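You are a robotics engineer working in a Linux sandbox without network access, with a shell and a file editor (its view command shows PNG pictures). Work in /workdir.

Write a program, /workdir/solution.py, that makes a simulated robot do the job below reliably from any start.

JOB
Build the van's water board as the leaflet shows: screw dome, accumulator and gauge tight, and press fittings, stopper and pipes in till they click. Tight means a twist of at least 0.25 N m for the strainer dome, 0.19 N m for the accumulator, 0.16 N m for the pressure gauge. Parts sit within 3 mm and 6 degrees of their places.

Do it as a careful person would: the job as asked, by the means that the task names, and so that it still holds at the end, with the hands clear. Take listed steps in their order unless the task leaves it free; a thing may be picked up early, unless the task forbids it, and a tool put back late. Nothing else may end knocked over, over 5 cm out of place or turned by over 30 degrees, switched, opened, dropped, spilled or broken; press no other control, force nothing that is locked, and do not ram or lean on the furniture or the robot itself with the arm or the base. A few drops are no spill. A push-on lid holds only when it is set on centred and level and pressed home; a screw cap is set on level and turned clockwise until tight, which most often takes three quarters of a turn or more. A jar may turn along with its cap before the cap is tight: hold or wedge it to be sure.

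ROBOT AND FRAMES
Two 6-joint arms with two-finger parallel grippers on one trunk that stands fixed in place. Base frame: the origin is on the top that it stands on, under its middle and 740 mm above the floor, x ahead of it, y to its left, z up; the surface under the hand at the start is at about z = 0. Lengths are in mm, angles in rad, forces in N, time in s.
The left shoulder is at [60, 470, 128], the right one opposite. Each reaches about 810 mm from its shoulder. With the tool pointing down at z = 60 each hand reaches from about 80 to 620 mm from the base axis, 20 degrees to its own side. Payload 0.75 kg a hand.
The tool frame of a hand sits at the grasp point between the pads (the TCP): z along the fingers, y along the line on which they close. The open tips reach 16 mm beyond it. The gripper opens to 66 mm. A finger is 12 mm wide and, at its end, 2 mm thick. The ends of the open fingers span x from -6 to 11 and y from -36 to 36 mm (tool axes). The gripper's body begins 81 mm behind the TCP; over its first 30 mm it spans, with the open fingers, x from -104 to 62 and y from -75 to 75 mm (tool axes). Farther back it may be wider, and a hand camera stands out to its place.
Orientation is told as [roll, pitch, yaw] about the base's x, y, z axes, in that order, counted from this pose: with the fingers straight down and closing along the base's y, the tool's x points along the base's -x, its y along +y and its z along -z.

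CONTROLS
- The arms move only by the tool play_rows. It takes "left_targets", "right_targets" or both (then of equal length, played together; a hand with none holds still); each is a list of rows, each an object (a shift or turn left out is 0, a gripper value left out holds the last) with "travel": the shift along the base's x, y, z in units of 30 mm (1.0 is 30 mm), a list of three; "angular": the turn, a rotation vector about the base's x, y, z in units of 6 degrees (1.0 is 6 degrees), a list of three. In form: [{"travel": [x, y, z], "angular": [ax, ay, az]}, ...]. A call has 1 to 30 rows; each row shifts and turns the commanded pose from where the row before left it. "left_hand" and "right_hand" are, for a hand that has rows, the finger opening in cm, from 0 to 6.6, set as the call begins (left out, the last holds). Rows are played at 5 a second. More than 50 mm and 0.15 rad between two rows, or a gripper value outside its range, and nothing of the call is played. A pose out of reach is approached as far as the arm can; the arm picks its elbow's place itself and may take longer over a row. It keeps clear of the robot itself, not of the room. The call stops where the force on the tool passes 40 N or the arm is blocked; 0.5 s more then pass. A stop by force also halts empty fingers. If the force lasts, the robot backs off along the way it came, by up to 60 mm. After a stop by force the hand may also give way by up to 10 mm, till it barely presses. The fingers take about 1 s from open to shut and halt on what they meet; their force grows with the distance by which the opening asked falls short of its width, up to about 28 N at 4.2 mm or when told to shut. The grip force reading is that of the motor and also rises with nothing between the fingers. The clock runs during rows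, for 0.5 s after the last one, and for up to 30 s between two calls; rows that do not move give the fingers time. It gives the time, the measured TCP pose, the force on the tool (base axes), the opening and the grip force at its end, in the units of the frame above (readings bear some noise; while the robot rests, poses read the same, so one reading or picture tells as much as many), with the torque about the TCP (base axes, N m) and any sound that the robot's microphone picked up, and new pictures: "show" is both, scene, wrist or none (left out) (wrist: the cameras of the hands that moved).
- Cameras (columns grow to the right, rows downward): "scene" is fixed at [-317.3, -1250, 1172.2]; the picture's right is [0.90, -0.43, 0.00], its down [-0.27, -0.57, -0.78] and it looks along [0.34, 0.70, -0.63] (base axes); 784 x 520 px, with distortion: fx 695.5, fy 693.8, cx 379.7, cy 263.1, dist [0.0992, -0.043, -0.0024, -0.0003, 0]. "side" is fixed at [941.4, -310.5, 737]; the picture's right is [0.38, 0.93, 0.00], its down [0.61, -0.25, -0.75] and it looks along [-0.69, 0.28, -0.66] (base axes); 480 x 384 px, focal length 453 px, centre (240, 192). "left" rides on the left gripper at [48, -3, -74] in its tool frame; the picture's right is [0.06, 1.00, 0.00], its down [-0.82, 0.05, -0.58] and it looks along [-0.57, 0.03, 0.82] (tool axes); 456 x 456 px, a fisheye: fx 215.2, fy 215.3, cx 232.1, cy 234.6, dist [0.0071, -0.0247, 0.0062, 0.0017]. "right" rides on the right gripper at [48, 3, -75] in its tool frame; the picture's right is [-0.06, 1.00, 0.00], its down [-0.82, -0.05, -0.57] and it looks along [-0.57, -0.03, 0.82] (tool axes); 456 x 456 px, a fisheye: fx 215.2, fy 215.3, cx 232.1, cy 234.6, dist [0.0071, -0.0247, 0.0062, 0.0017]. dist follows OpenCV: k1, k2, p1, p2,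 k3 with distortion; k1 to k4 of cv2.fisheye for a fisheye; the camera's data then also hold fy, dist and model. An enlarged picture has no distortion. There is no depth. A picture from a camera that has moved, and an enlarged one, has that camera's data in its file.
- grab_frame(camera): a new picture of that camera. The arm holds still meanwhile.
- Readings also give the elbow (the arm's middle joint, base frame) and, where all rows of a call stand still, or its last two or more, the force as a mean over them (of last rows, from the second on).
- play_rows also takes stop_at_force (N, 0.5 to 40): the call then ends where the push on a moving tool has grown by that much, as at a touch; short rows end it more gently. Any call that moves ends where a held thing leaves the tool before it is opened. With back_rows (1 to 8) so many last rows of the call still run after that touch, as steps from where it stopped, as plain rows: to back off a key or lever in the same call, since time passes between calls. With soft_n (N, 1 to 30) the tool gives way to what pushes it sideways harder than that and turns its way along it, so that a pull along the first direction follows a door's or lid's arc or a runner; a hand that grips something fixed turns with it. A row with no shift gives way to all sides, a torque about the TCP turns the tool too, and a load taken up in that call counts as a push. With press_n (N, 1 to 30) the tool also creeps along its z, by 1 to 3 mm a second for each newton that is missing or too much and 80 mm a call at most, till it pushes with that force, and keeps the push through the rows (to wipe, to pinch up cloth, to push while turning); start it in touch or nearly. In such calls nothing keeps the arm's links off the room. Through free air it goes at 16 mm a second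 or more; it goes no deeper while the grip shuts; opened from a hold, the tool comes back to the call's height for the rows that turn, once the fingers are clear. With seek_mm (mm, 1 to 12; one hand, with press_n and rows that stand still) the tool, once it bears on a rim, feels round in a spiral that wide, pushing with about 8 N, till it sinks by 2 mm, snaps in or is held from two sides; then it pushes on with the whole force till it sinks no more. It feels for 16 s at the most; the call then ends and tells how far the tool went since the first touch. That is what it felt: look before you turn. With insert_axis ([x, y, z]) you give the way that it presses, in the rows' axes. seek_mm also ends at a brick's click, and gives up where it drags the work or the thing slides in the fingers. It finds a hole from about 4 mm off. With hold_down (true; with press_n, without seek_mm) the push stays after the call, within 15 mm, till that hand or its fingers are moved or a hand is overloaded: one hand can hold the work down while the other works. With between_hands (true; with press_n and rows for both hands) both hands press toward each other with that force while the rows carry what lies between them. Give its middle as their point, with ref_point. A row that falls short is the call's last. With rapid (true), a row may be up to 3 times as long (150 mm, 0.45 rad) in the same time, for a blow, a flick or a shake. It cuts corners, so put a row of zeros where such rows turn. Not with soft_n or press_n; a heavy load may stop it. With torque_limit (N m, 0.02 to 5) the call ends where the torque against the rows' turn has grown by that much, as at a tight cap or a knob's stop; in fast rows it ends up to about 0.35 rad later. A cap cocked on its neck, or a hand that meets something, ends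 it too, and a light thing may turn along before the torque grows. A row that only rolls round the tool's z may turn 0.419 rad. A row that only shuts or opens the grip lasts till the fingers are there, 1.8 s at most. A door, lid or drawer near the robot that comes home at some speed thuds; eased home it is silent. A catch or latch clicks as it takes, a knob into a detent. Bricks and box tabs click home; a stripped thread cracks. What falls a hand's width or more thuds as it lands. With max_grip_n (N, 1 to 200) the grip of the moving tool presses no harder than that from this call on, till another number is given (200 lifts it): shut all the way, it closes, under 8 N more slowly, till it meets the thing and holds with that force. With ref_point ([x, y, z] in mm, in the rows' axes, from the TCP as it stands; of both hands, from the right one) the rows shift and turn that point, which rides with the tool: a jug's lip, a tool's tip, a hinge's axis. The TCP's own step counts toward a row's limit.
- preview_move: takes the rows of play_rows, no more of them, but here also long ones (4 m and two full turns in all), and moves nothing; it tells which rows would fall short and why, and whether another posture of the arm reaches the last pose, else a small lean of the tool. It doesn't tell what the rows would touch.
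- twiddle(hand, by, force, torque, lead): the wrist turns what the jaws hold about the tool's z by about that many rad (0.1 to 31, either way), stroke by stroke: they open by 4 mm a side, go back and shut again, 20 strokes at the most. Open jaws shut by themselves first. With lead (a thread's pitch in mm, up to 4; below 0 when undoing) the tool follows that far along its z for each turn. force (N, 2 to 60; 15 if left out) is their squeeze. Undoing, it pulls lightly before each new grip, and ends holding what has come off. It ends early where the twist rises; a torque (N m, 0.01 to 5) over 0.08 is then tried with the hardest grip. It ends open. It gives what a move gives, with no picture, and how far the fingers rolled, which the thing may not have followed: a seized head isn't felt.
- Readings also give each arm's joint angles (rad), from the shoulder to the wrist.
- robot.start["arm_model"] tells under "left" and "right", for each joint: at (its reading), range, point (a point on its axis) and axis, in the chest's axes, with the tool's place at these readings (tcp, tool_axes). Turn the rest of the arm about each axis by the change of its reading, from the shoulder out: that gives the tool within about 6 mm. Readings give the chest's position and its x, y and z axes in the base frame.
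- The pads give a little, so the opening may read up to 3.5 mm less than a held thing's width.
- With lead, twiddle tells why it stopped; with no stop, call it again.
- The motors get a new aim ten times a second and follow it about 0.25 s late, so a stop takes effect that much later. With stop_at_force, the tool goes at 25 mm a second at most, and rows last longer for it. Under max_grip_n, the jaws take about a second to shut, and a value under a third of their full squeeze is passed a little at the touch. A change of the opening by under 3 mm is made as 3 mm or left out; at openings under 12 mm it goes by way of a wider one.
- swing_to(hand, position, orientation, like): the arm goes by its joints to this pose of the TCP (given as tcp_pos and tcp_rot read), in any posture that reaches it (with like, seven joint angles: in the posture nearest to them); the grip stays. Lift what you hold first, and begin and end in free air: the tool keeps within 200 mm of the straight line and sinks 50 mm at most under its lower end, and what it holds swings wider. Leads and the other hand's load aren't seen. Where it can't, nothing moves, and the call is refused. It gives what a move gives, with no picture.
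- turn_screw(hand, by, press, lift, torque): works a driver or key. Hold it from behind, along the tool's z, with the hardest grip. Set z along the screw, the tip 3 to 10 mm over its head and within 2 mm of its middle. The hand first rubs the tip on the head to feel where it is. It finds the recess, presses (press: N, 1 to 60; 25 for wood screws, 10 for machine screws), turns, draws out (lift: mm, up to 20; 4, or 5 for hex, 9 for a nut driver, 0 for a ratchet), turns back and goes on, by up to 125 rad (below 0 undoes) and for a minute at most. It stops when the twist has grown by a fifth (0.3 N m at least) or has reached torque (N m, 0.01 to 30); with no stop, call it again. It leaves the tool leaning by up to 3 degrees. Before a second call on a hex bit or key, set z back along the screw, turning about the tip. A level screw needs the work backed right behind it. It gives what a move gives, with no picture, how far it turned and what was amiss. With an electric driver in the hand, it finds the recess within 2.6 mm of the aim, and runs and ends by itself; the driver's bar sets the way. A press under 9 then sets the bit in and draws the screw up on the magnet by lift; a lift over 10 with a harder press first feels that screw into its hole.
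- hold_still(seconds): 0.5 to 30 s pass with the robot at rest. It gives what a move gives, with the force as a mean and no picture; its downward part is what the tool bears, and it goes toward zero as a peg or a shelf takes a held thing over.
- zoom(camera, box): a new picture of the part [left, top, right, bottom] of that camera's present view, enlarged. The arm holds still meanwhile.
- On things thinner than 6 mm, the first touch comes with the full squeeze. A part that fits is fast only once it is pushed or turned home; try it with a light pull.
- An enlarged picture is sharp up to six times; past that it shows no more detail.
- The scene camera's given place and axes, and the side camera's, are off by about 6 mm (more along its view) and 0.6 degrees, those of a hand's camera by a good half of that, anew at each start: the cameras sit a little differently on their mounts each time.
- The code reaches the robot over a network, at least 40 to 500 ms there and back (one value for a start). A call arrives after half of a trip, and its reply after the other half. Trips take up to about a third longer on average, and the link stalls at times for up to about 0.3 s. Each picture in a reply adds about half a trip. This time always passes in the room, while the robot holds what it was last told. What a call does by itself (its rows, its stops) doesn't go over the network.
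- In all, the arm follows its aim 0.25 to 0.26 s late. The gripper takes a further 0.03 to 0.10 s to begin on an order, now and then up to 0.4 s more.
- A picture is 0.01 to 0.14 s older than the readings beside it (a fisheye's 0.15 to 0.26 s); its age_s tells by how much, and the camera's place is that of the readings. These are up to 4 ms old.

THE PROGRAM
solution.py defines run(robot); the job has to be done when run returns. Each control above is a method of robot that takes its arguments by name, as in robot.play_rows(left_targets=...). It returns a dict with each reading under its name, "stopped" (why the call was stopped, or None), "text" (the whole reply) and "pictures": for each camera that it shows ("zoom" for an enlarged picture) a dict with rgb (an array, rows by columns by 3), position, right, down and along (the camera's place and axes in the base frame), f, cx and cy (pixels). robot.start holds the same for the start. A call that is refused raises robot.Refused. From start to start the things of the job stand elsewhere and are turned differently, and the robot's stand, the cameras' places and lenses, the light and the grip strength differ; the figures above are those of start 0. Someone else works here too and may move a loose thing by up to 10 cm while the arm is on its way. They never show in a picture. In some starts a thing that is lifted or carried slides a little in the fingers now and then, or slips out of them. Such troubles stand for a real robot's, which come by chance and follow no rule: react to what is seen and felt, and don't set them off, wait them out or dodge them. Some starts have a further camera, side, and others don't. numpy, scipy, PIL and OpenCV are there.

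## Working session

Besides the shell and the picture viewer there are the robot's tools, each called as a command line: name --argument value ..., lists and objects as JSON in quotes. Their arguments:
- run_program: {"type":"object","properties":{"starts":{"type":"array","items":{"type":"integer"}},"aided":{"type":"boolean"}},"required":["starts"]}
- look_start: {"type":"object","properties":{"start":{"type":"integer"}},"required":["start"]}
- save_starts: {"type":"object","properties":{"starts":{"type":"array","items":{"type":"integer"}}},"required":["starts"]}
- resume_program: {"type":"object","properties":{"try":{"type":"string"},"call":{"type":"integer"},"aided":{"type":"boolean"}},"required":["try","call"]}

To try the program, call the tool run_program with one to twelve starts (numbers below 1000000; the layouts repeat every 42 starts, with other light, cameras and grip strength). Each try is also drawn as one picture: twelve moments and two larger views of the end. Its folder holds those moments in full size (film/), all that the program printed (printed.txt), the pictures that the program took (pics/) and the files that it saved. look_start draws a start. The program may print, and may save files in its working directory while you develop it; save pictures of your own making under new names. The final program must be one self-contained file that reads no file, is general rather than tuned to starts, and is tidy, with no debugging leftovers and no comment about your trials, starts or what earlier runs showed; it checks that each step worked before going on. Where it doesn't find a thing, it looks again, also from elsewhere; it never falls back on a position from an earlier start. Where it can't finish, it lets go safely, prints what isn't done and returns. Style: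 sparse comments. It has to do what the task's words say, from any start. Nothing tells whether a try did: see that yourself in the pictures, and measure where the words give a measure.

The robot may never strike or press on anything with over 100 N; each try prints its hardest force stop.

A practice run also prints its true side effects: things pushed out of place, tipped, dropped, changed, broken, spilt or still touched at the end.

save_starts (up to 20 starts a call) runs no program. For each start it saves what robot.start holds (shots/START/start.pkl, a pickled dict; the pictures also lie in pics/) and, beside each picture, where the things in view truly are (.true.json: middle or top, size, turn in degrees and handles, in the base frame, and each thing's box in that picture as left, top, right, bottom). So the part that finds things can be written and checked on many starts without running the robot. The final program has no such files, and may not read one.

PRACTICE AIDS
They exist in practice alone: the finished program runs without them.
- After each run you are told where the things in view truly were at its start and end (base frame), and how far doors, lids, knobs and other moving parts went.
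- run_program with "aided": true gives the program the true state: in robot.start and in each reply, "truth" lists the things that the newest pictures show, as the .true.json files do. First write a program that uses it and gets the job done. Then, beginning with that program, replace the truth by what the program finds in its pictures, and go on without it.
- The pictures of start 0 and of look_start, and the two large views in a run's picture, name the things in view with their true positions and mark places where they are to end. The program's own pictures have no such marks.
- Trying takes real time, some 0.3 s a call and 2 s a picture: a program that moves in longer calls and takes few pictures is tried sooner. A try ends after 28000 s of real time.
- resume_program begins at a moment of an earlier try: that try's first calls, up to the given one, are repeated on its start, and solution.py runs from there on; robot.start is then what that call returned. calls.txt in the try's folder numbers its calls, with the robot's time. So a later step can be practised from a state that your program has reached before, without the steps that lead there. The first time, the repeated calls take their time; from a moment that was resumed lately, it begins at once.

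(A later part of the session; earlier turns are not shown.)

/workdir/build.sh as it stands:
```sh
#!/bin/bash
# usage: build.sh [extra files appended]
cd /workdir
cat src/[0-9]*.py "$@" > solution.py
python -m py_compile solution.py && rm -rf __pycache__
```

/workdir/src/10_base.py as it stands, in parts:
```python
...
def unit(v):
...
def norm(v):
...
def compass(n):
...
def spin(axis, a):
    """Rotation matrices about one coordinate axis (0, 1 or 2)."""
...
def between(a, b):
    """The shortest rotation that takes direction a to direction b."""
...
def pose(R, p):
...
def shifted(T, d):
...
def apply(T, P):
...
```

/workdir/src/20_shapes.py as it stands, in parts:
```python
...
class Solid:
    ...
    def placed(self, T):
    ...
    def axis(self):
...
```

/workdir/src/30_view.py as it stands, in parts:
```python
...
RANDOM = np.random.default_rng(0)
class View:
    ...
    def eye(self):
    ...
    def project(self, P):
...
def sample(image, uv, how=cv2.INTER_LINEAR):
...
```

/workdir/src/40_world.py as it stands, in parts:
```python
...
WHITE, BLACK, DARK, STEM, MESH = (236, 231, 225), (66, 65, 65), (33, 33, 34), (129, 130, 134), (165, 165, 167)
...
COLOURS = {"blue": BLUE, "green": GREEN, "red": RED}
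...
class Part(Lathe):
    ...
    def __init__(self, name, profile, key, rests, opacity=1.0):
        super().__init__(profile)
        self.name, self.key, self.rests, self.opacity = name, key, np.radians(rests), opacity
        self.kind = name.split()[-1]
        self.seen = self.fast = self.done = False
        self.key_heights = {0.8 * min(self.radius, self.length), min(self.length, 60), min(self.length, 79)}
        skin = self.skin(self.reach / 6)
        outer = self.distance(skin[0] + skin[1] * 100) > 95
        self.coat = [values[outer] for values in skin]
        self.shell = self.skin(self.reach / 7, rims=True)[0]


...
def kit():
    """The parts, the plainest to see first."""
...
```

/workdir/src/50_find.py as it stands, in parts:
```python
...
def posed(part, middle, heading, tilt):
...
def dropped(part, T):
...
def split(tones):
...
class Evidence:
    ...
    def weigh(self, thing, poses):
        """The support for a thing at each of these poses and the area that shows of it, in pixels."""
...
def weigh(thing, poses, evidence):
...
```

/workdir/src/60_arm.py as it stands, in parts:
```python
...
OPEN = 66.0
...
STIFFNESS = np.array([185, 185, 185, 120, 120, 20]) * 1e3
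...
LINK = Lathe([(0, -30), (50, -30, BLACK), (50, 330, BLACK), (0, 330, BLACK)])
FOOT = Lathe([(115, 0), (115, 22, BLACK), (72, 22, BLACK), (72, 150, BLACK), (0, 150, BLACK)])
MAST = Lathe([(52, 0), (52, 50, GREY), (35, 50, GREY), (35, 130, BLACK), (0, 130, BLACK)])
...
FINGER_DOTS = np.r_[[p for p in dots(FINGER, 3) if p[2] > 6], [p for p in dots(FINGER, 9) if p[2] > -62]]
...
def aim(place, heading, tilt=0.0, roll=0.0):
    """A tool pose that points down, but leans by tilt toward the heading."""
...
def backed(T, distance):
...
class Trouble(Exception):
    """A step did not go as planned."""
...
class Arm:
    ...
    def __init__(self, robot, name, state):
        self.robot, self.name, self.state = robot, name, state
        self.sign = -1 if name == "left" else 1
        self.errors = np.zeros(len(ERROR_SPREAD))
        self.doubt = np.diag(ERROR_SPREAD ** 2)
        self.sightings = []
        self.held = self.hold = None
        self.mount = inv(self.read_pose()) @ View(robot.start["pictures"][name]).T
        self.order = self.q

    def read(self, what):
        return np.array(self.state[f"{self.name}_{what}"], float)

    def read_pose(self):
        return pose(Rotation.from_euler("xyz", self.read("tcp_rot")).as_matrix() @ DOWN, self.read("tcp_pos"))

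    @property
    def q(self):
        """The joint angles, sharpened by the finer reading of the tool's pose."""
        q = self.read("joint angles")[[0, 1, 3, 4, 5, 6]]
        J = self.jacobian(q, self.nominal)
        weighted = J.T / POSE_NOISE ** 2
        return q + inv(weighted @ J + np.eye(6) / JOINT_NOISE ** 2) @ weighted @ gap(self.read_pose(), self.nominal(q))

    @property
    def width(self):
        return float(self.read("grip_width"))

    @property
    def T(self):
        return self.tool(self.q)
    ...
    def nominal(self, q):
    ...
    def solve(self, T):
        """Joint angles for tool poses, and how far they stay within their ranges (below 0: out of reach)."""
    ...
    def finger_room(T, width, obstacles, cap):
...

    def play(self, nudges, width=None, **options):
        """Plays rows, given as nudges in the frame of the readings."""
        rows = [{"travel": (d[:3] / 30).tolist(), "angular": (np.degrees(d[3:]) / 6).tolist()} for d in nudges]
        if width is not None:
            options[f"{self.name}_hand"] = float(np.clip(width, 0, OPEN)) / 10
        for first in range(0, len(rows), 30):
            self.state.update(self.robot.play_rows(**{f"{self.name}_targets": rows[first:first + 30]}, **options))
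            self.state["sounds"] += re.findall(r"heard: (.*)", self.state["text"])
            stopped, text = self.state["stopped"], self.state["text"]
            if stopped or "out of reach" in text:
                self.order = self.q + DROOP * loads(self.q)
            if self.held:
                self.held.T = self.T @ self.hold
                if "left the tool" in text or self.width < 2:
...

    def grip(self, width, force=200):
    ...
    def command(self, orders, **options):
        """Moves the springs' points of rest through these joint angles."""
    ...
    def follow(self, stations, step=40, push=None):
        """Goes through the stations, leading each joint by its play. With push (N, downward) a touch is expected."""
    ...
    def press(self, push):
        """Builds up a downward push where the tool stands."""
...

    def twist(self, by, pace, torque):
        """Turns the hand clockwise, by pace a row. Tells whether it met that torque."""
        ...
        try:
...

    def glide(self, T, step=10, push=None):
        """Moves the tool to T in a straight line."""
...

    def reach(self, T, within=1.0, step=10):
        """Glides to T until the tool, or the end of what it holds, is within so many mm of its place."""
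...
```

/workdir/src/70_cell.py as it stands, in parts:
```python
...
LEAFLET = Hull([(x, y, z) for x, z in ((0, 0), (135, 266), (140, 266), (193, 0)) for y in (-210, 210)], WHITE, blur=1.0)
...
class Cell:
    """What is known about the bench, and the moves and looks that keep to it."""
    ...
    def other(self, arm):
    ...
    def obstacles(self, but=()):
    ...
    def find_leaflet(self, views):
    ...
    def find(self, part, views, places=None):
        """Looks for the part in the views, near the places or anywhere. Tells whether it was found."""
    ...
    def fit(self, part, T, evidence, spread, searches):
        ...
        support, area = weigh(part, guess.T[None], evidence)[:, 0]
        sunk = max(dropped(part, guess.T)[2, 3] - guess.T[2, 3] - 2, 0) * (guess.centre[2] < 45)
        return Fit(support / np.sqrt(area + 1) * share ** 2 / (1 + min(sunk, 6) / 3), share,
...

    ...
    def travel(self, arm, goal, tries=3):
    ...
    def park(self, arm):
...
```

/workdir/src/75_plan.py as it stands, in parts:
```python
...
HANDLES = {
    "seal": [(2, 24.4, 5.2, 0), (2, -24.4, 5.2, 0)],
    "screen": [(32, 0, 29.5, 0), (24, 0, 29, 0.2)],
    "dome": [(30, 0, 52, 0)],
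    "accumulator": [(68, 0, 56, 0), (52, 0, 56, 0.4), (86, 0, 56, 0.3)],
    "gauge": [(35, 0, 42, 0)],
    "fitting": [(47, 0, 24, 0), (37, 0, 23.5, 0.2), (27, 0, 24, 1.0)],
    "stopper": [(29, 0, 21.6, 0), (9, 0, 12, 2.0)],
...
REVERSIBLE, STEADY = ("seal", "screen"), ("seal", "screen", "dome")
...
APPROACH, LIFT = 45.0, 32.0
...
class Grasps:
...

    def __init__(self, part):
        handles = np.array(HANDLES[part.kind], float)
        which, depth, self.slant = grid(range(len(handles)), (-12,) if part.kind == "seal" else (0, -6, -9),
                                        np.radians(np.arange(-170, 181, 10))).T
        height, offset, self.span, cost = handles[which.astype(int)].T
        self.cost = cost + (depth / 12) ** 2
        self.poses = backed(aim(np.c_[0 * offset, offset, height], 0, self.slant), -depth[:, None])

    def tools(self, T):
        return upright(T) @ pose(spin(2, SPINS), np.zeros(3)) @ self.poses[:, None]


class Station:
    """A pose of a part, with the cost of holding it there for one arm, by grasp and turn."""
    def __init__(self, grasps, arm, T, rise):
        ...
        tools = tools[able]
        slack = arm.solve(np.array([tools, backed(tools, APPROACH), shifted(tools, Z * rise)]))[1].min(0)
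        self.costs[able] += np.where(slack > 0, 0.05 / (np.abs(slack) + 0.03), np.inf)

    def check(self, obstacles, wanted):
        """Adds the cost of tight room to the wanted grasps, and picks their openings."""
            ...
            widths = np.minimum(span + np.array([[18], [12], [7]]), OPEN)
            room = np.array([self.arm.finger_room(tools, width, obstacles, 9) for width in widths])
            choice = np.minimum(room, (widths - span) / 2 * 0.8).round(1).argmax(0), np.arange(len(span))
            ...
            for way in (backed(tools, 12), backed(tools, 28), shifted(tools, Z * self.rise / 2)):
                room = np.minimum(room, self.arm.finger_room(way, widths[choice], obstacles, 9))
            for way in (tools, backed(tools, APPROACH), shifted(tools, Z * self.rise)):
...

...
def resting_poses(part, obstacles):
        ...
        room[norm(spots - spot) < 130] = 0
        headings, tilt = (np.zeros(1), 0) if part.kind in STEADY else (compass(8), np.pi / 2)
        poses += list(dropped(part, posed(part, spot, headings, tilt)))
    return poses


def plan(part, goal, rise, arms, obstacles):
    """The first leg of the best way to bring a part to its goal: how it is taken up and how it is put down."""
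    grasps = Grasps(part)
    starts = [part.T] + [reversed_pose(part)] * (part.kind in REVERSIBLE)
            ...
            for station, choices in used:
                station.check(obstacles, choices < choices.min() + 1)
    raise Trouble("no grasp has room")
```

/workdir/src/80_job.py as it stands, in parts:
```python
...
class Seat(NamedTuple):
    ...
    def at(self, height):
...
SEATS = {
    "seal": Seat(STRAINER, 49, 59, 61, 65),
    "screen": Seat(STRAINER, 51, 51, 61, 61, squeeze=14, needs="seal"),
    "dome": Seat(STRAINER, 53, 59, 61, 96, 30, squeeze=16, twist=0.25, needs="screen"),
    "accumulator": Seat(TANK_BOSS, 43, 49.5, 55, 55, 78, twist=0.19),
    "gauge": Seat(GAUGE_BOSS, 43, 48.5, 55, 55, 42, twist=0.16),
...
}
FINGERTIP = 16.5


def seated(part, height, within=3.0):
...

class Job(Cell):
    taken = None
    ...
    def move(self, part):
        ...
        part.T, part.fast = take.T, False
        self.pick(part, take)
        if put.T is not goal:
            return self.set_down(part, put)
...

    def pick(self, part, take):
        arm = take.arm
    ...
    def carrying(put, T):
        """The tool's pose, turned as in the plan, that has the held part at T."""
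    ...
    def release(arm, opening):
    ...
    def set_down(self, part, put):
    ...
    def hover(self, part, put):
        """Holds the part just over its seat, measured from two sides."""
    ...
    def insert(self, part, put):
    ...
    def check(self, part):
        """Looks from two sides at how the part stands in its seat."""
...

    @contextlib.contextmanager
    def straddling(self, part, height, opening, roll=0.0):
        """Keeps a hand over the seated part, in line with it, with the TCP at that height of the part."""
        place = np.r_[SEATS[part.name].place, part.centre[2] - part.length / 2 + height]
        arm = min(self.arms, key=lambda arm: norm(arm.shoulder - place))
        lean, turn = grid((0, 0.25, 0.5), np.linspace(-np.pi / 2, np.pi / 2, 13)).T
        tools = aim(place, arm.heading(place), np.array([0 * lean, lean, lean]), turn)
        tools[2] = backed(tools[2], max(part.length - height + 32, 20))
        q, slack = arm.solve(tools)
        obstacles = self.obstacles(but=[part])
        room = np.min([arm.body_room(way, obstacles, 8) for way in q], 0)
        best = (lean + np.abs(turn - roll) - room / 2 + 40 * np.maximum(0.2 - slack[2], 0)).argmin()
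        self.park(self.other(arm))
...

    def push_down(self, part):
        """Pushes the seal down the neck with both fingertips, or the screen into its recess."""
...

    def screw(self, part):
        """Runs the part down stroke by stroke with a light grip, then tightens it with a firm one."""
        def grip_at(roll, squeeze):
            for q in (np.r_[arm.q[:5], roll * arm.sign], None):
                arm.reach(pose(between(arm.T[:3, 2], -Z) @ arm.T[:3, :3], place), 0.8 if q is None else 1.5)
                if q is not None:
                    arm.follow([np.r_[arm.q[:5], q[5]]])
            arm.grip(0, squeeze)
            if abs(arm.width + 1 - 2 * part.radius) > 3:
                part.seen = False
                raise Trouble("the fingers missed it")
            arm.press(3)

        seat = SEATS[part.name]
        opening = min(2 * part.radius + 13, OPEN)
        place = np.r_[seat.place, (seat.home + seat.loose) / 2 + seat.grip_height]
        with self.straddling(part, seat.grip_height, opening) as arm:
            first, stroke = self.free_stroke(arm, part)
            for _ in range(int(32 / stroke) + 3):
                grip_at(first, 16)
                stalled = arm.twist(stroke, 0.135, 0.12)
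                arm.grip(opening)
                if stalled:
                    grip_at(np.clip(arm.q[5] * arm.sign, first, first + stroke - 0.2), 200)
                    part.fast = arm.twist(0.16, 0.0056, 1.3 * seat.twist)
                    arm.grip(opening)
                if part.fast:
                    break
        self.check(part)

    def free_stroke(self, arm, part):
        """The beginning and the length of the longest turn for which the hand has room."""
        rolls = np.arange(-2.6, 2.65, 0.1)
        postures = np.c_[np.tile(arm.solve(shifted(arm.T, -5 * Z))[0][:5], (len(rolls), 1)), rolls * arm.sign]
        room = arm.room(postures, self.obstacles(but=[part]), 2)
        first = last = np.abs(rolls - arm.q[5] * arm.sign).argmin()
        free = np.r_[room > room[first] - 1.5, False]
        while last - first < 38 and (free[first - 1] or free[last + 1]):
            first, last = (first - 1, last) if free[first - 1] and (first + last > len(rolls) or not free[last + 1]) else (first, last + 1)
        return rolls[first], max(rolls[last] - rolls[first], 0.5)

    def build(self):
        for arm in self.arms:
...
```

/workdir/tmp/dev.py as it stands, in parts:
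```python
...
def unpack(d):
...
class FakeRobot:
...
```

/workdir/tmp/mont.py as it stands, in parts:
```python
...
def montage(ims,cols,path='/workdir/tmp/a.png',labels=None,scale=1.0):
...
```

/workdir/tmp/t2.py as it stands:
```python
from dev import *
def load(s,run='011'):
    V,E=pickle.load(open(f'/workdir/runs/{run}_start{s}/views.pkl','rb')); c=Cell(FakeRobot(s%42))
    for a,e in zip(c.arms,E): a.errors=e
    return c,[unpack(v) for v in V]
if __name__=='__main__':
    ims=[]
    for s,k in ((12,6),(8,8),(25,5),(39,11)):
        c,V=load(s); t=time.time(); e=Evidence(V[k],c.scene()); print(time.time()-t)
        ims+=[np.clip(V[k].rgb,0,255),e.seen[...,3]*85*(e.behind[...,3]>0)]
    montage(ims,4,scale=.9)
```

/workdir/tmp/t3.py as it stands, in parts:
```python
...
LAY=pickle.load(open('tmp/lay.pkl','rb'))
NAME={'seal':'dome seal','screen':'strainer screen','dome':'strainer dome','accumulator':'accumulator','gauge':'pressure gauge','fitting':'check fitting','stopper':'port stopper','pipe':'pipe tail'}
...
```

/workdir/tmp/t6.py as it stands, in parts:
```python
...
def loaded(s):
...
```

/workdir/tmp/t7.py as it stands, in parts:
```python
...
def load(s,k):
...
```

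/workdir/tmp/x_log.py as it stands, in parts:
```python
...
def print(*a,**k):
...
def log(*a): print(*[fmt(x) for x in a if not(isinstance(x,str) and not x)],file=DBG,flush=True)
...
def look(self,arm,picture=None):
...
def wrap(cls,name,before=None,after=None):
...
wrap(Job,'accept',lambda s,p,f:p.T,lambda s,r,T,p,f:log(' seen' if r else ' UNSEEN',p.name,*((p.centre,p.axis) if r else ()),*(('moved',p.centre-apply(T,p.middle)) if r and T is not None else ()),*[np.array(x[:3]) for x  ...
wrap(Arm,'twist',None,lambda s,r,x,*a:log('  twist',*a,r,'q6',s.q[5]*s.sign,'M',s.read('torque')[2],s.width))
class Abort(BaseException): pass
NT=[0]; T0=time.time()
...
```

```bash
cd /workdir && cat > tmp/t10.py <<'E'
from dev import *
from scipy.optimize import least_squares
c=Cell(FakeRobot(0)); arm=c.arms[1]
B,G=pickle.load(open('tmp/guard.pkl','rb'))
TB=np.array([arm.nominal(q) for k,q in B if k<300]); TG=np.array([arm.nominal(q) for k,q in G if k<300])
def fd(w): return np.r_[FINGER_DOTS+Y*w/2,(FINGER_DOTS+Y*w/2)*[1,-1,1]]
def rz(T,w=66):
    P=apply(T,fd(w))-[60,-470,0]; return norm(P[...,:2]),P[...,2],np.arctan2(P[...,1],P[...,0])
b,g=rz(TB),rz(TG)
def model(p,x):
    r,z,a=x; return (np.hypot(np.maximum(r-p[0],0),z-p[1])-p[2]).min(1)
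def model2(p,x):
    r,z,a=x; return np.maximum(r-p[0],(r-p[1])*np.cos(p[2])+(z-50)*np.sin(p[2])).min(1)
for m,p0 in ((model,[20,20,100]),(model2,[140,120,.5])):
    r=least_squares(lambda p:np.r_[m(p,b),np.minimum(m(p,g),0)],p0,loss='soft_l1',f_scale=2); print(r.cost,r.x,np.percentile(m(r.x,b),[0,10,50,90,100]).round(),np.percentile(m(r.x,g),[0,5,10,50]).round())
    for q in ([.41,-.31,2.6,.02,1.1,.02],[1.1,-.28,2.6,-.29,1.1,.18]): print(arm.nominal(np.array(q))[:3,3])
e=model2(r.x,b); az=np.degrees(b[2].mean(1)); o=np.argsort(az); print([(int(az[i]),int(e[i])) for i in o[::3]])
E
python tmp/t10.py; python - <<'E'
import sys; sys.path[:0]=['/workdir/tmp']
from PIL import Image
im=Image.open('/workdir/start0/pics/000_side.png'); a=im.crop((0,60,240,250)).resize((720,570),Image.BICUBIC)
im=Image.open('/workdir/start0/pics/000_scene.png'); print(im.size); b=im.crop((200,100,520,400)).resize((608,570),Image.BICUBIC)
o=Image.new('RGB',(1328,570)); o.paste(a,(0,0)); o.paste(b,(720,0)); o.save('/workdir/tmp/a.png')
E
```

```text
954.0505762425049 [ -0.51  48.24 114.34] [-12.  -7.   1.   6.  10.] [-20.  -7.  -2.  15.]
[ 188.62 -410.21   40.59]
[ 170.76 -364.63   41.79]
1143.1260416185519 [128.6  111.43   0.16] [-16.  -7.   1.   8.  13.] [-16.  -6.  -3.  16.]
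[ 188.62 -410.21   40.59]
[ 170.76 -364.63   41.79]
[(-31, 4), (-26, 3), (-22, 8), (-21, 12), (-20, 12), (-17, 0), (-15, 2), (-12, 5), (-8, 2), (-5, 0), (-3, 1), (0, -14), (1, 8), (4, -3), (6, -1), (8, -4), (13, -2), (16, 0), (20, -4), (22, 2), (23, 9), (24, 8), (27, -1), (32, 8), (33, 4), (34, -5), (34, 6), (35, 6), (37, 7), (41, 7), (43, 1), (45, 6), (46, 7), (49, 5), (53, -4), (56, 4), (58, 0), (64, 0), (67, 4), (71, -4), (72, -2), (73, -6), (75, -12), (76, -5), (78, -6), (85, 1), (88, 2)]
(784, 520)
```

View /workdir/tmp/a.png

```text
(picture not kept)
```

```bash
cd /workdir && cat > tmp/t10.py <<'E'
from dev import *
from scipy.optimize import least_squares
c=Cell(FakeRobot(0)); arm=c.arms[1]
B,G=pickle.load(open('tmp/guard.pkl','rb'))
for ph in (0,1):
    TB=np.array([arm.nominal(q) for k,q in B if (k>=300)==ph]); TG=np.array([arm.nominal(q) for k,q in G if (k>=300)==ph])
    def model(p,T):
        if ph==0:
            P=apply(T,np.array([[p[0],p[1],p[2]],[p[0],-p[1],p[2]]]))-[60,-470,0]
            return (norm(P-p[3:6])-p[6]).min(1)
        P=apply(T,np.array([[p[0],p[1],p[2]],[p[0],-p[1],p[2]]]))-p[3:6]; ax=unit(np.array([p[7],0,1]))
        return (norm(P-np.maximum(P@ax,0)[...,None]*ax)-p[6]).min(1)
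    R=[least_squares(lambda p:np.r_[model(p,TB),np.minimum(model(p,TG),0)],np.array([0,30,-30-60*ph,0,0,50,140,-.3])+RANDOM.normal(0,10,8)*([1]*7+[.01]),loss='soft_l1',f_scale=2) for _ in range(10)]
    r=min(R,key=lambda r:r.cost); print(r.cost,r.x,np.percentile(model(r.x,TB),[0,10,50,90,100]).round(),np.percentile(model(r.x,TG),[0,5,10,50]).round())
    if ph==0: print(model(r.x,arm.nominal(np.array([[.41,-.31,2.6,.02,1.1,.02],[1.1,-.28,2.6,-.29,1.1,.18],[-.41,-.43,2.7,.55,.69,1.9]]))))
E
python tmp/t10.py; grep -n "#574\|574" runs/019_start0/calls.txt | head -2 | cut -c1-300
```

```text
1092.035983567367 [  0.62  34.66 -29.44   5.44   1.98  44.76 135.81  -0.15] [-10.  -6.   1.   8.  24.] [-16.  -5.  -2.  19.]
[11.11 11.06 53.28]
1474.8132941861961 [ -4.7    0.    -2.32 106.42 -10.97 276.48 233.02 -24.73] [-49. -14.  -0.  14.  38.] [-7.  0.  2. 17.]
276:276 574.6 s play_rows
574:574 1140.0 s play_rows
```

```bash
cd /workdir && cat > tmp/t11.py <<'E'
from t3 import *
for s in range(42):
    o=[]
    for t in LAY[s]:
        if t['name'] in NAME.values():
            c=np.array(t['centre']); d=norm(np.array([c[0]-60,abs(c[1])-470]))
            if d<175 or c[0]<150 or c[0]>480 or abs(c[1])>470 or c[2]<0: o.append(f"{t['name'].split()[-1]} {c.astype(int).tolist()} d{d:.0f}")
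    if o: print(s,'; '.join(o))
print(LAY[0][5])
E
python tmp/t11.py
```

```text
0 stopper [180, -413, 13] d133
1 accumulator [506, 236, 27] d504
5 screen [492, 399, 15] d438
6 screen [499, 348, 15] d456; accumulator [100, 250, 27] d224
7 accumulator [557, 302, 27] d525
8 accumulator [597, 254, 27] d579; fitting [138, -168, 12] d312
9 stopper [498, -349, 11] d454
11 accumulator [406, 522, 27] d350; gauge [160, 333, 21] d170
12 accumulator [495, 145, 29] d543; fitting [356, -485, 21] d296
13 accumulator [560, 279, 27] d535; fitting [486, -278, 12] d467
14 accumulator [586, 263, 27] d565; fitting [211, -383, 21] d174
15 fitting [223, -433, 21] d167
16 accumulator [109, 56, 27] d417; fitting [487, -361, 14] d441; stopper [210, -466, 18] d150
17 dome [222, 418, 34] d170; accumulator [65, 119, 28] d351
18 dome [483, 364, 31] d436; fitting [192, -363, 21] d170; stopper [545, -232, 11] d540
19 accumulator [599, 390, 27] d545; fitting [130, -310, 12] d175
20 accumulator [580, 320, 27] d541
21 fitting [460, -488, 12] d400
22 accumulator [81, 249, 27] d222
23 fitting [409, -482, 12] d349; fitting [260, -517, 12] d205
24 stopper [209, -398, 20] d165
25 accumulator [512, 523, 27] d455
27 fitting [518, -409, 12] d462
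28 gauge [569, 255, 17] d553; fitting [217, -425, 21] d163
29 accumulator [582, 227, 27] d576
30 screen [499, 219, 15] d506
31 fitting [413, -477, 21] d353
32 accumulator [611, 166, 27] d629; fitting [365, -472, 13] d305
33 gauge [526, 338, 23] d484
34 accumulator [616, 285, 27] d586; fitting [214, -401, 21] d169
35 screen [498, 375, 15] d448; stopper [132, -53, 11] d423
37 screen [202, 379, 31] d169; stopper [512, -360, 11] d465
39 gauge [497, 340, 16] d456; fitting [495, -277, 13] d476; fitting [449, -496, 12] d390; stopper [496, -407, 18] d441
40 gauge [498, 280, 16] d477
{'name': 'check fitting', 'centre': [441.0, -384.0, 21.0], 'size': [24.0, 24.0, 60.0], 'yaw': -84.0, 'tilt': 90, 'foot_top_z': [4.0, 38.0], 'box': [84, 317, 103, 349]}
```

```bash
cd /workdir && cat > tmp/t12.py <<'E'
from t6 import *
def crops(V,P,n=2,size=75):
    out=[]
    def good(v):
        uv=v.project(P); return (sample(v.usable,uv[None])[0]>.9)/norm(P-v.eye)
    for v in sorted(V,key=lambda v:-good(v))[:n]:
        uv=v.project(P); h=size*v.focal[0]/norm(P-v.eye)
        M=np.array([[150/h,0,150-uv[0]*150/h],[0,150/h,150-uv[1]*150/h]])
        out.append(np.clip(cv2.warpAffine(v.rgb,M,(300,300),flags=cv2.INTER_CUBIC),0,255))
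    return out
if __name__=='__main__':
    ims=[]
    for s,n in ((11,'green fitting'),(16,'blue fitting'),(39,'red fitting'),(8,'seal')):
        c,V=loaded(s); p=c.parts[n]; print(s,n,p.centre,p.axis); ims+=crops(V,p.centre)
    montage(ims,4)
E
python tmp/t12.py
```

```text
11 green fitting [ 234.11 -261.5    20.35] [-0.15 -0.99 -0.  ]
16 blue fitting [ 300.07 -364.     21.78] [-0.36 -0.93  0.  ]
39 red fitting [ 358.65 -405.54   21.14] [ 0.95 -0.32  0.  ]
8 seal [348.28 248.32  36.58] [ 1.    0.06 -0.08]
```

View /workdir/tmp/a.png

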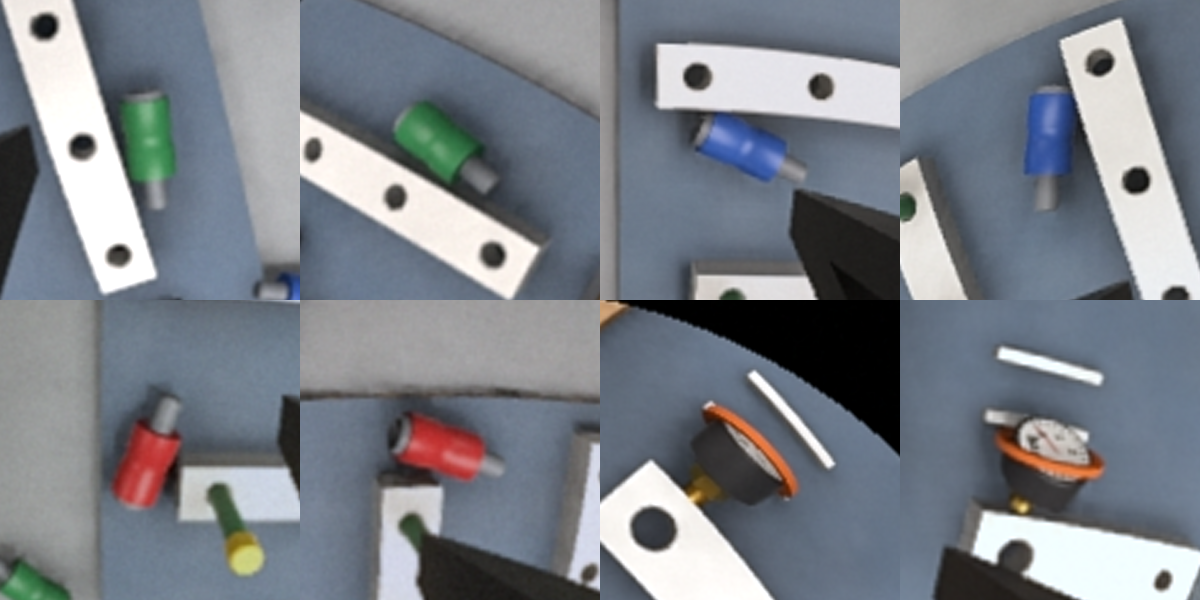

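```bash
cd /workdir && python - <<'E'
p='src/70_cell.py'; s=open(p).read()
s=s.replace('''        sunk = max(dropped''','''        twins = [twin for twin in self.parts.values() if twin.kind == part.kind and twin is not part]
        share *= all(weigh(twin, guess.T[None], evidence)[0, 0] <= support for twin in twins)
        sunk = max(dropped''')
open(p,'w').write(s)
p='src/75_plan.py'; s=open(p).read()
s=s.replace('(27, 0, 24, 1.0)],','(27, 0, 24, 1.0), (8, 0, 12, 2.0)],')
a=s.index("    def __init__(self, part):"); b=s.index("    def tools(self, T):")
s=s[:a]+'''    def __init__(self, part):
        ways = []
        for depth in (12,) if part.kind == "seal" else (0, 6, 9):
            for height, offset, span, cost in HANDLES[part.kind]:
                ways += [(backed(aim([0, offset, height], 0, slant), depth), span, cost + (depth / 12) ** 2)
                         for slant in compass(36)]
            if part.length < OPEN - 5:
                endwise = backed(aim(part.middle, 0, np.pi / 2, np.pi / 2), depth + abs(offset))
                ways += [(endwise @ pose(spin(2, roll), np.zeros(3)), part.length, 2 + (depth / 12) ** 2)
                         for roll in (0, np.pi)]
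        self.poses, self.span, self.cost = map(np.array, zip(*ways))

'''+s[b:]
s=s.replace('''        slack = arm.solve(np.array([tools, backed(tools, APPROACH), shifted(tools, Z * rise)]))[1].min(0)
        self.costs[able] += np.where(slack > 0, 0.05 / (np.abs(slack) + 0.03), np.inf)
''','''        q, slack = arm.solve(np.array([tools, backed(tools, APPROACH), shifted(tools, Z * rise)]))
        self.costs[able] += np.where(slack.min(0) > 0, 0.05 / (np.abs(slack.min(0)) + 0.03) + arm.risk(q[0]), np.inf)
''')
s=s.replace('''        headings, tilt = (np.zeros(1), 0) if part.kind in STEADY else (compass(8), np.pi / 2)
        poses += list(dropped(part, posed(part, spot, headings, tilt)))
''','''        if part.kind in STEADY:
            poses.append(dropped(part, posed(part, spot, 0, 0)))
        if part.kind != "dome":
            poses += list(dropped(part, posed(part, spot, compass(8), 0.85 if part.kind == "seal" else np.pi / 2)))
''')
open(p,'w').write(s)
p='src/60_arm.py'; s=open(p).read()
s=s.replace("        self.sightings = []\n","        self.sightings, self.mishaps = [], []\n")
s=s.replace('''    def play(self''','''    def risk(self, q):
        """A cost for postures that bring the fingers near the arm's base, or are like one in which a step failed."""
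        room = norm(apply(self.nominal(q), [[0, 35, -29], [0, -35, -29]]) - [65, -470 * self.sign, 45]).min(-1) - 136
        return np.clip(2 - room / 10, 0, 4) ** 2 + sum(4 * np.exp(-norm((q - bad) * [8, 8, 8, 3, 3, 2]) ** 2 / 4)
                                                       for bad in self.mishaps)

    def play(self''')
open(p,'w').write(s)
E
cat src/10_base.py | sed -n 12,104p
cat > tmp/t13.py <<'E'
from t6 import *
for s in (0,8,11,12,16,17,19,25,32,33,38,39):
    det=pickle.load(open(f'tmp/det{s}.pkl','rb'))[0]; o=[]
    for p in kit():
        p.T=det[p.name]; l=LAY[s]; y0=[t for t in l if t['name']=='water kit board'][0]['centre'][1]
        t=min((t for t in l if t['name']==NAME[p.kind]),key=lambda t:norm(t['centre']-Y*y0-p.centre))
        if 5<t['tilt']<175: o.append(f"{p.kind[:3]} {t['tilt']} {(np.degrees(np.arctan2(p.axis[1],p.axis[0]))-t['yaw'])%360:.0f}")
    print(s,'; '.join(o))
E
python tmp/t13.py
```

```text
from scipy.spatial import ConvexHull
from scipy.spatial.transform import Rotation

# ---------------------------------------------------------------- geometry

X, Y, Z = np.eye(3)


def unit(v):
    v = np.asarray(v, float)
    return v / (np.linalg.norm(v, axis=-1, keepdims=True) + 1e-12)


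def norm(v):
    return np.linalg.norm(v, axis=-1)


def angle(a, b):
    return np.arccos(np.clip(np.sum(unit(a) * unit(b), -1), -1, 1))


def rot(v):
    v = np.array(v, float)
    return Rotation.from_rotvec(v.reshape(-1, 3)).as_matrix().reshape(v.shape + (3,))


def rotvec(R):
    return Rotation.from_matrix(R.reshape(-1, 3, 3)).as_rotvec().reshape(R.shape[:-1])


def grid(*axes):
    return np.stack(np.meshgrid(*axes, indexing="ij"), -1).reshape(-1, len(axes)).astype(float)


def compass(n):
    return np.arange(n) * 2 * np.pi / n


def spin(axis, a):
    """Rotation matrices about one coordinate axis (0, 1 or 2)."""
    a = np.asarray(a, float)
    i, j = (axis + 1) % 3, (axis + 2) % 3
    R = np.zeros(a.shape + (3, 3))
    R[..., axis, axis] = 1
    R[..., i, i] = R[..., j, j] = np.cos(a)
    R[..., j, i] = np.sin(a)
    R[..., i, j] = -np.sin(a)
    return R


def between(a, b):
    """The shortest rotation that takes direction a to direction b."""
    axis = np.cross(a, b)
    if norm(axis) < 1e-9:
        axis = np.cross(a, X if abs(unit(a)[0]) < 0.9 else Y)
    return rot(unit(axis) * angle(a, b))


def pose(R, p):
    R, p = np.asarray(R, float), np.asarray(p, float)
    T = np.zeros(np.broadcast_shapes(R.shape[:-2], p.shape[:-1]) + (4, 4))
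    T[..., :3, :3], T[..., :3, 3], T[..., 3, 3] = R, p, 1
    return T


def at(p, axis=Z):
    return pose(between(Z, np.asarray(axis, float)), p)


def shifted(T, d):
    return pose(T[..., :3, :3], T[..., :3, 3] + d)


def nudged(T, d):
    """T shifted by d[:3] and turned about its own origin by the rotation vector d[3:]."""
    return pose(rot(d[..., 3:]) @ T[..., :3, :3], T[..., :3, 3] + d[..., :3])


def gap(A, B):
    """The nudge that takes pose B to pose A."""
    turn = A[..., :3, :3] @ np.swapaxes(B[..., :3, :3], -1, -2)
    return np.concatenate([A[..., :3, 3] - B[..., :3, 3], rotvec(turn)], -1)


def inv(T):
    return np.linalg.inv(T)


def apply(T, P):
    return np.asarray(P, float) @ np.swapaxes(T[..., :3, :3], -1, -2) + (
        T[:3, 3] if T.ndim == 2 else T[..., None, :3, 3])


0 acc 92 86; fit 90 271; fit 90 90; fit 90 270; sto 99 99
8 acc 92 89; sea 94 90; fit 90 270; fit 90 96; fit 90 102; gau 55 183; sto 90 90
11 acc 92 269; fit 94 269; fit 90 270; fit 90 90; gau 90 270; sto 90 90
12 acc 91 90; scr 90 90; fit 90 173; fit 90 188; fit 90 247; sto 90 161; dom 15 244
16 acc 92 266; fit 90 91; fit 94 269; fit 90 90; dom 18 314
17 acc 90 89; fit 90 90; fit 90 271; fit 90 270; sto 100 294
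19 acc 92 271; fit 66 156; fit 90 90; fit 90 270; sto 90 270
25 acc 92 270; fit 90 91; fit 90 90; fit 90 271; sto 90 271; dom 18 128
32 acc 92 85; scr 90 271; fit 90 270; fit 90 269; fit 94 94; sto 90 89
33 acc 91 82; fit 90 91; fit 90 91; fit 90 90; sto 90 269
38 acc 103 63; fit 90 90; fit 88 98; fit 90 270; sto 98 278
39 acc 103 63; fit 93 103; fit 90 270; fit 90 270; gau 60 265
```

```bash
cd /workdir && cat > tmp/t14.py <<'E'
from t6 import *
def truths(s):
    l=LAY[s%42]; y0=[t for t in l if t['name']=='water kit board'][0]['centre'][1]; out={}
    for p in kit():
        ts=[t for t in l if t['name']==NAME[p.kind]]
        k=list(COLOURS).index(p.name.split()[0]) if ' ' in p.name else 0
        if k<len(ts): out[p.name]=ts[k]
    return out,y0
def fromtruth(s,side):
    c=Cell(FakeRobot(s)); tr,y0=truths(s)
    for a in c.arms: a.errors[10]=-y0
    lf=[t for t in LAY[s] if 'leaflet' in t['name']][0]; R=spin(2,np.radians(lf['yaw']+90))
    c.leaflet=LEAFLET.placed(pose(R,(lf['centre']-Y*y0-R@[96.5,0,0])*[1,1,0]))
    for n,t in tr.items(): c.parts[n].T=posed(c.parts[n],t['centre']-Y*y0,np.radians(t['yaw']+side),np.radians(t['tilt']))
    return c
if __name__=='__main__':
  side=int(sys.argv[1])
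  for s in map(int,sys.argv[2:]) if sys.argv[2:] else range(42):
    c=fromtruth(s,side); o=[]
    for n,seat in SEATS.items():
        p=c.parts[n]; t=time.time(); G=seat.at(seat.clear if n=='seal' else seat.loose)
        if p.T is None: o.append(n+' ?'); continue
        try:
            A,B=plan(p,G,seat.clear+22-G[2,3],c.arms,c.obstacles([p]))
            if last[0][0]>14 or A.span==p.length: o.append(f"{n} {last[0][0]:.0f} s{A.span:.0f} {time.time()-t:.0f}s")
        except Trouble: o.append(f'{n} -- {time.time()-t:.0f}s')
        p.T=seat.at(seat.home)
    if o: print(s,'; '.join(o),flush=True)
E
cat > tmp/t15.py <<'E'
from t14 import *
for s in map(int,sys.argv[1:]):
    c,V=load(s); c.find_leaflet(V); tr,y0=truths(s); o=[]
    for n,p in c.parts.items():
        if not c.find(p,V): o.append(n+' none')
        elif norm(p.centre-tr[n]['centre']+Y*y0)>3: o.append(f"{n} {p.centre-tr[n]['centre']+Y*y0}")
    print(s,o,flush=True)
E
(python tmp/t14.py 90 > tmp/o1 2>&1; python tmp/t15.py 0 8 11 12 16 17 >> tmp/o1 2>&1) & (python tmp/t14.py 270 > tmp/o2 2>&1;  python tmp/t15.py 19 25 32 33 38 39 >> tmp/o2 2>&1); wait; cat tmp/o1; echo; cat tmp/o2
```

```text
0 stopper -- 1s
2 blue fitting 14 s12 2s
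4 stopper 14 s36 2s
7 stopper 14 s36 2s
10 stopper 13 s36 3s
11 green fitting 14 s12 2s; red fitting 14 s60 2s
13 stopper 14 s36 2s
15 stopper 14 s36 2s
16 blue fitting 14 s12 2s; stopper 17 s12 2s
17 stopper 14 s12 2s
18 stopper 14 s12 2s
19 stopper 14 s36 2s
22 stopper 15 s22 3s
31 stopper 14 s12 2s
38 stopper 14 s12 2s
39 stopper 14 s12 2s
0 []
8 ['seal none', 'dome [-1.07 -2.35 -1.87]']
11 []
12 ['dome [-2.79 -1.82 -1.57]']
16 ['stopper [-0.12 -1.98 -2.72]', 'dome [-1.69 -1.9  -1.97]']
17 []

0 stopper 21 s12 2s
1 red fitting 14 s12 2s
4 stopper 14 s36 2s
5 green fitting 14 s60 2s
7 stopper 14 s36 2s
8 stopper 13 s36 2s
10 red fitting 14 s60 2s
11 green fitting 14 s60 2s
13 stopper 14 s36 2s
16 blue fitting 16 s60 2s; stopper 17 s12 2s
17 stopper 14 s12 2s
20 stopper 14 s36 2s
22 stopper 17 s12 2s
24 stopper 14 s36 2s
30 stopper 14 s36 2s
31 stopper 15 s36 2s
32 blue fitting 14 s12 2s
38 stopper 15 s12 2s
39 stopper 14 s12 2s
19 []
25 ['dome [-0.57  1.26 -2.76]']
32 []
33 []
38 []
39 []
```

```bash
cd /workdir && cat > tmp/t16.py <<'E'
from t14 import *
d=pickle.load(open('runs/019_start0/v89.pkl','rb')); ims=[]
for k in (8,9,10,89):
    d=pickle.load(open(f'runs/019_start0/v{k}.pkl','rb')); v=unpack(d['view']); i=d['arm']=='right'; sh=np.array([60,470-940*i,0])+d['errors'][i][9:12]*[1,1,0]
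    im=cv2.resize(np.uint8(np.clip(v.rgb*1.5,0,255)),None,fx=1.5,fy=1.5)
    for r,z,c in ((110,0,(255,0,0)),(75,10,(0,255,0)),(75,75,(0,255,255))):
        for u in v.project(sh+spin(2,compass(90))@X*r+Z*z): cv2.circle(im,tuple(np.int32(u*1.5)),1,c,-1)
    ims.append(im)
montage(ims,2,scale=.85)
c,V=load(8); c.find_leaflet(V)
_a=c.accept
def acc(p,f):
    if p.name in('seal','gauge'): print(p.name,[np.round(x[:3],2) for x in f],[apply(x.T,p.middle).round() for x in f])
    return _a(p,f)
c.accept=acc
for n in [*c.parts,'seal']: c.find(c.parts[n],V)
E
python tmp/t16.py
```

```text
seal [array([22.34,  0.64,  1.7 ]), array([16.74,  0.55,  1.7 ]), array([2.32, 0.28, 0.89])] [array([348., 248.,  37.]), array([348., 248.,  36.]), array([360., 248.,  38.])]
gauge [array([38.57,  0.83,  1.63]), array([33.56,  0.78,  1.66]), array([14.03,  0.52,  1.57]), array([6.3 , 0.41, 1.  ]), array([1.18, 0.28, 1.  ]), array([6.36, 0.39, 1.21])] [array([365., 250.,  27.]), array([365., 249.,  27.]), array([367., 258.,  27.]), array([353., 251.,  29.]), array([371., 236.,  30.]), array([349., 248.,  33.])]
seal [] []
```

View /workdir/tmp/a.png

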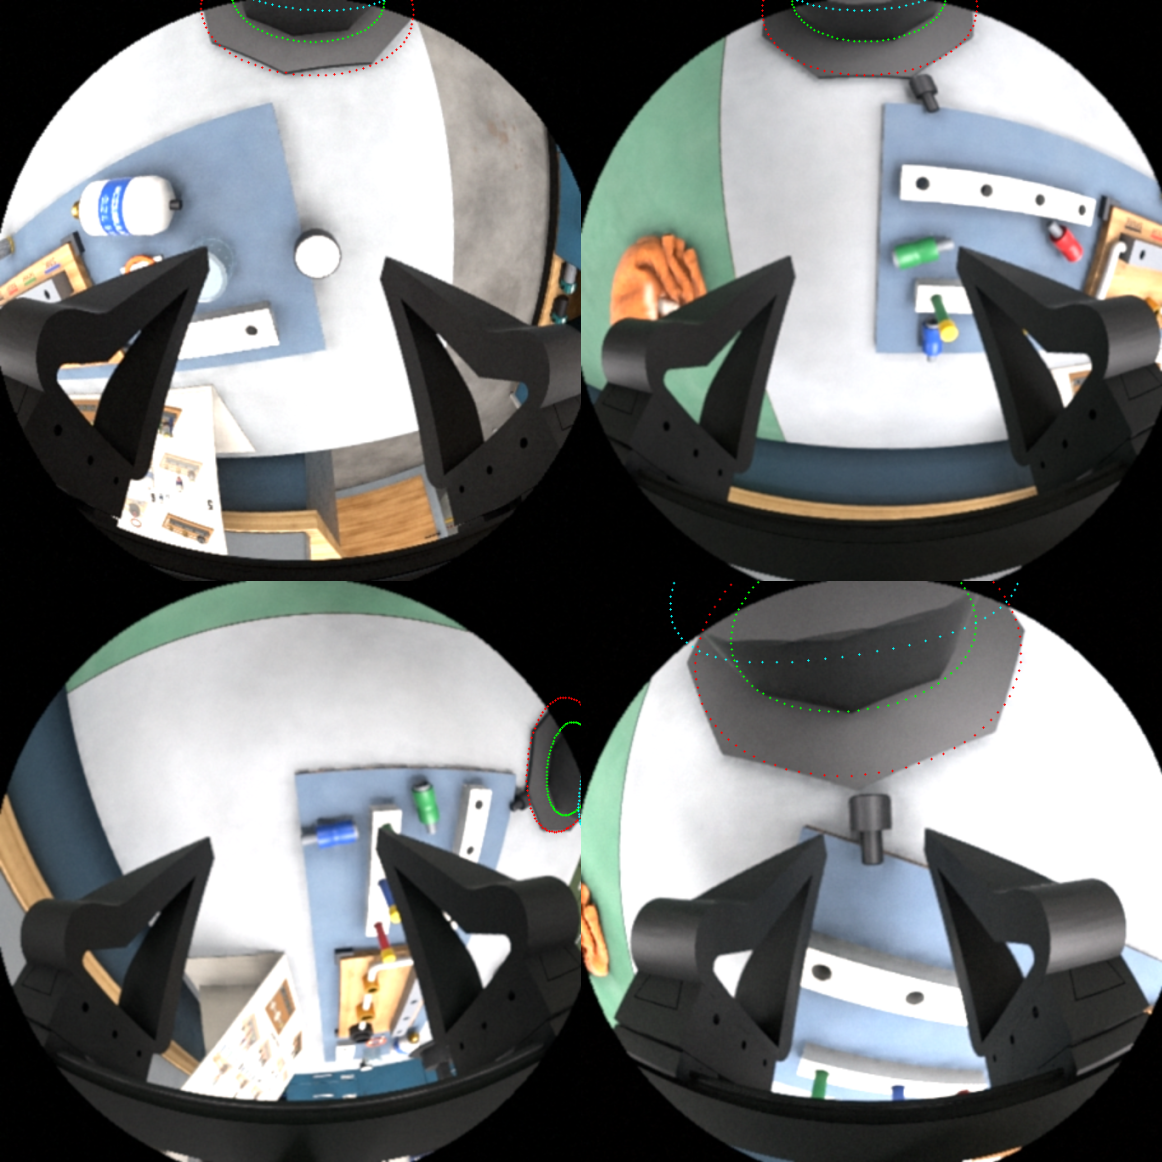

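```bash
cd /workdir && python - <<'E'
def sub(p,*pairs):
    s=open(p).read()
    for a,b in zip(pairs[::2],pairs[1::2]):
        assert a in s,(p,a); s=s.replace(a,b)
    open(p,'w').write(s)
open('tmp/ed.py','w').write('''def sub(p,*pairs):
    s=open(p).read()
    for a,b in zip(pairs[::2],pairs[1::2]):
        assert a in s,(p,a); s=s.replace(a,b)
    open(p,'w').write(s)
def span(p,a,b,new):
    s=open(p).read(); i=s.index(a); j=s.index(b,i) if b else len(s); open(p,'w').write(s[:i]+new+s[j:])
''')
exec(open('tmp/ed.py').read())
sub('src/60_arm.py','[(115, 0), (115, 22, BLACK), (72, 22, BLACK), (72, 150, BLACK), (0, 150, BLACK)]','[(113, 0), (113, 6, BLACK), (75, 6, BLACK), (75, 150, BLACK), (0, 150, BLACK)]',
'''    @property
    def T(self):''','''    @property
    def torque(self):
        """The torque against a clockwise turn of the hand."""
        return -self.read("torque") @ self.read_pose()[:3, 2]

    @property
    def T(self):''',
'''    def play(self''','''    @contextlib.contextmanager
    def trying(self, T):
        try:
            yield
        except Trouble:
            self.mishaps.append(self.solve(T)[0])
            raise

    def play(self''')
span('src/60_arm.py','    def twist(','    def glide(','''    def twist(self, by, **options):
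        """Turns the hand clockwise."""
        self.command(self.order + np.linspace(0, by * self.sign * np.eye(6)[5], int(by / 0.135) + 2)[1:], **options)

    def wind_up(self, torque):
        """Turns the hand on by small steps until it bears that torque at rest. Tells whether it came to that."""
        for _ in range(18):
            self.twist(np.clip(torque + 0.05 - self.torque, 0.08, 0.35) * 1e3 / STIFFNESS[5])
            if self.torque > torque:
                return True
        return False

''')
sub('src/40_world.py','self.length), min(self.length, 60)','self.length), self.radius, min(self.length, 60)')
sub('src/75_plan.py','def check(self, obstacles, wanted):','def check(self, obstacles, wanted, leeway):',
'room = np.array([self.arm.finger_room(tools, width, obstacles, 9) for width in widths])','room = np.array([self.arm.finger_room(tools, width, obstacles, 9) for width in widths]) + leeway',
'self.arm.finger_room(way, widths[choice], obstacles, 9))','self.arm.finger_room(way, widths[choice], obstacles, 9) + leeway)',
'def plan(part, goal, rise, arms, obstacles):','def plan(part, goal, rise, arms, obstacles, leeway=0):',
'''how it is put down."""''','''how it is put down.
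    The fingers may brush what is near by leeway mm."""''',
'choices < choices.min() + 1)\n','choices < choices.min() + 1, leeway)\n    if leeway < 4:\n        return plan(part, goal, rise, arms, obstacles, leeway + 2)\n')
span('src/80_job.py','        self.pick(part, take)\n','    def pick(','''        with take.arm.trying(take.tool):
            self.pick(part, take)
        with put.arm.trying(put.tool):
            if put.T is not goal:
                return self.set_down(part, put)
            if part.kind == "seal":
                self.hover(part, put)
                put.arm.reach(self.carrying(put, goal), 0.6)
            else:
                self.insert(part, put)
            self.release(put.arm, put.opening)
        self.check(part)

''')
span('src/80_job.py','        best = (lean + np.abs','    def push_down(','''        best = (lean + np.abs(turn - roll) - room / 2 + 40 * np.maximum(0.2 - slack[2], 0) + arm.risk(q[2]) / 4).argmin()
        self.park(self.other(arm))
        arm.grip(opening)
        with arm.trying(tools[2, best]):
            self.travel(arm, q[2, best])
            self.look(arm)
            arm.reach(tools[2, best], 1.5)
            if lean[best]:
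                arm.glide(tools[1, best], step=7)
            arm.reach(tools[0, best], 0.7, step=7)
            yield arm
            arm.press(0)
            arm.grip(opening)
            arm.follow(q[:, best], step=10)

''')
span('src/80_job.py','    def screw(','    def build(','''    def screw(self, part):
        """Runs the part down stroke by stroke with a light grip, then tightens it with a firm one."""
        def grip_at(roll, squeeze):
            arm.reach(plumb(arm.T, place), 1.5)
            arm.follow([np.r_[arm.q[:5], roll * arm.sign]])
            arm.reach(plumb(arm.T, place), 0.8)
            arm.grip(0, squeeze)
            if abs(arm.width + 1 - 2 * part.radius) > 3:
                part.seen = False
                raise Trouble("the fingers missed it")
            arm.press(3)

        seat = SEATS[part.name]
        opening = min(2 * part.radius + 13, OPEN)
        place = np.r_[seat.place, (seat.home + seat.loose) / 2 + seat.grip_height]
        drags = [WRIST_DRAG]
        with self.straddling(part, seat.grip_height, opening) as arm:
            first, stroke = self.free_stroke(arm, part)
            for _ in range(int(MOST_TURN / stroke) + 3):
                grip_at(first, 16)
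                try:
                    arm.twist(stroke, torque_limit=0.12)
                    drags.append(arm.torque)
                except Stalled:
                    arm.grip(opening)
                    grip_at(np.clip(arm.q[5] * arm.sign, first, first + stroke - 0.2), 200)
                    part.fast = arm.wind_up(1.25 * seat.twist + np.median(drags) + 0.06)
                arm.grip(opening)
                if part.fast:
                    break
        self.check(part)

    def free_stroke(self, arm, part):
        """The beginning and the length of the longest turn for which the hand has room."""
        rolls = np.arange(-2.6, 2.65, 0.1)
        postures = np.c_[np.tile(arm.solve(shifted(arm.T, -5 * Z))[0][:5], (len(rolls), 1)), rolls * arm.sign]
        room = arm.room(postures, self.obstacles(but=[part]), 2)
        now = np.abs(rolls - arm.q[5] * arm.sign).argmin()
        blocked = np.r_[-2.7, rolls[room < room[now] - 1.5], 2.7]
        low, high = blocked[blocked < rolls[now]].max() + 0.1, blocked[blocked > rolls[now]].min() - 0.1
        stroke = np.clip(high - low, 0.5, 3.8)
        return (low + high - stroke) / 2, stroke

''')
sub('src/80_job.py','FINGERTIP = 16.5\n','FINGERTIP = 16.5\nWRIST_DRAG, MOST_TURN = 0.15, 32.0\n','''class Job(Cell):''','''def plumb(T, place):
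    return pose(between(T[:3, 2], -Z) @ T[:3, :3], place)


class Job(Cell):''')
span('tmp/x_log.py',"wrap(Arm,'twist'","class Abort","wrap(Arm,'twist',None,lambda s,r,x,*a,**k:log('  twist',*a,'M',s.torque))\n")
E
python tmp/t14.py 90 0 8; python tmp/t15.py 8; ./build.sh tmp/x_log.py
```

```text
0 stopper 19 s22 2s
8 ['dome [-1.14 -2.34 -1.81]']
```

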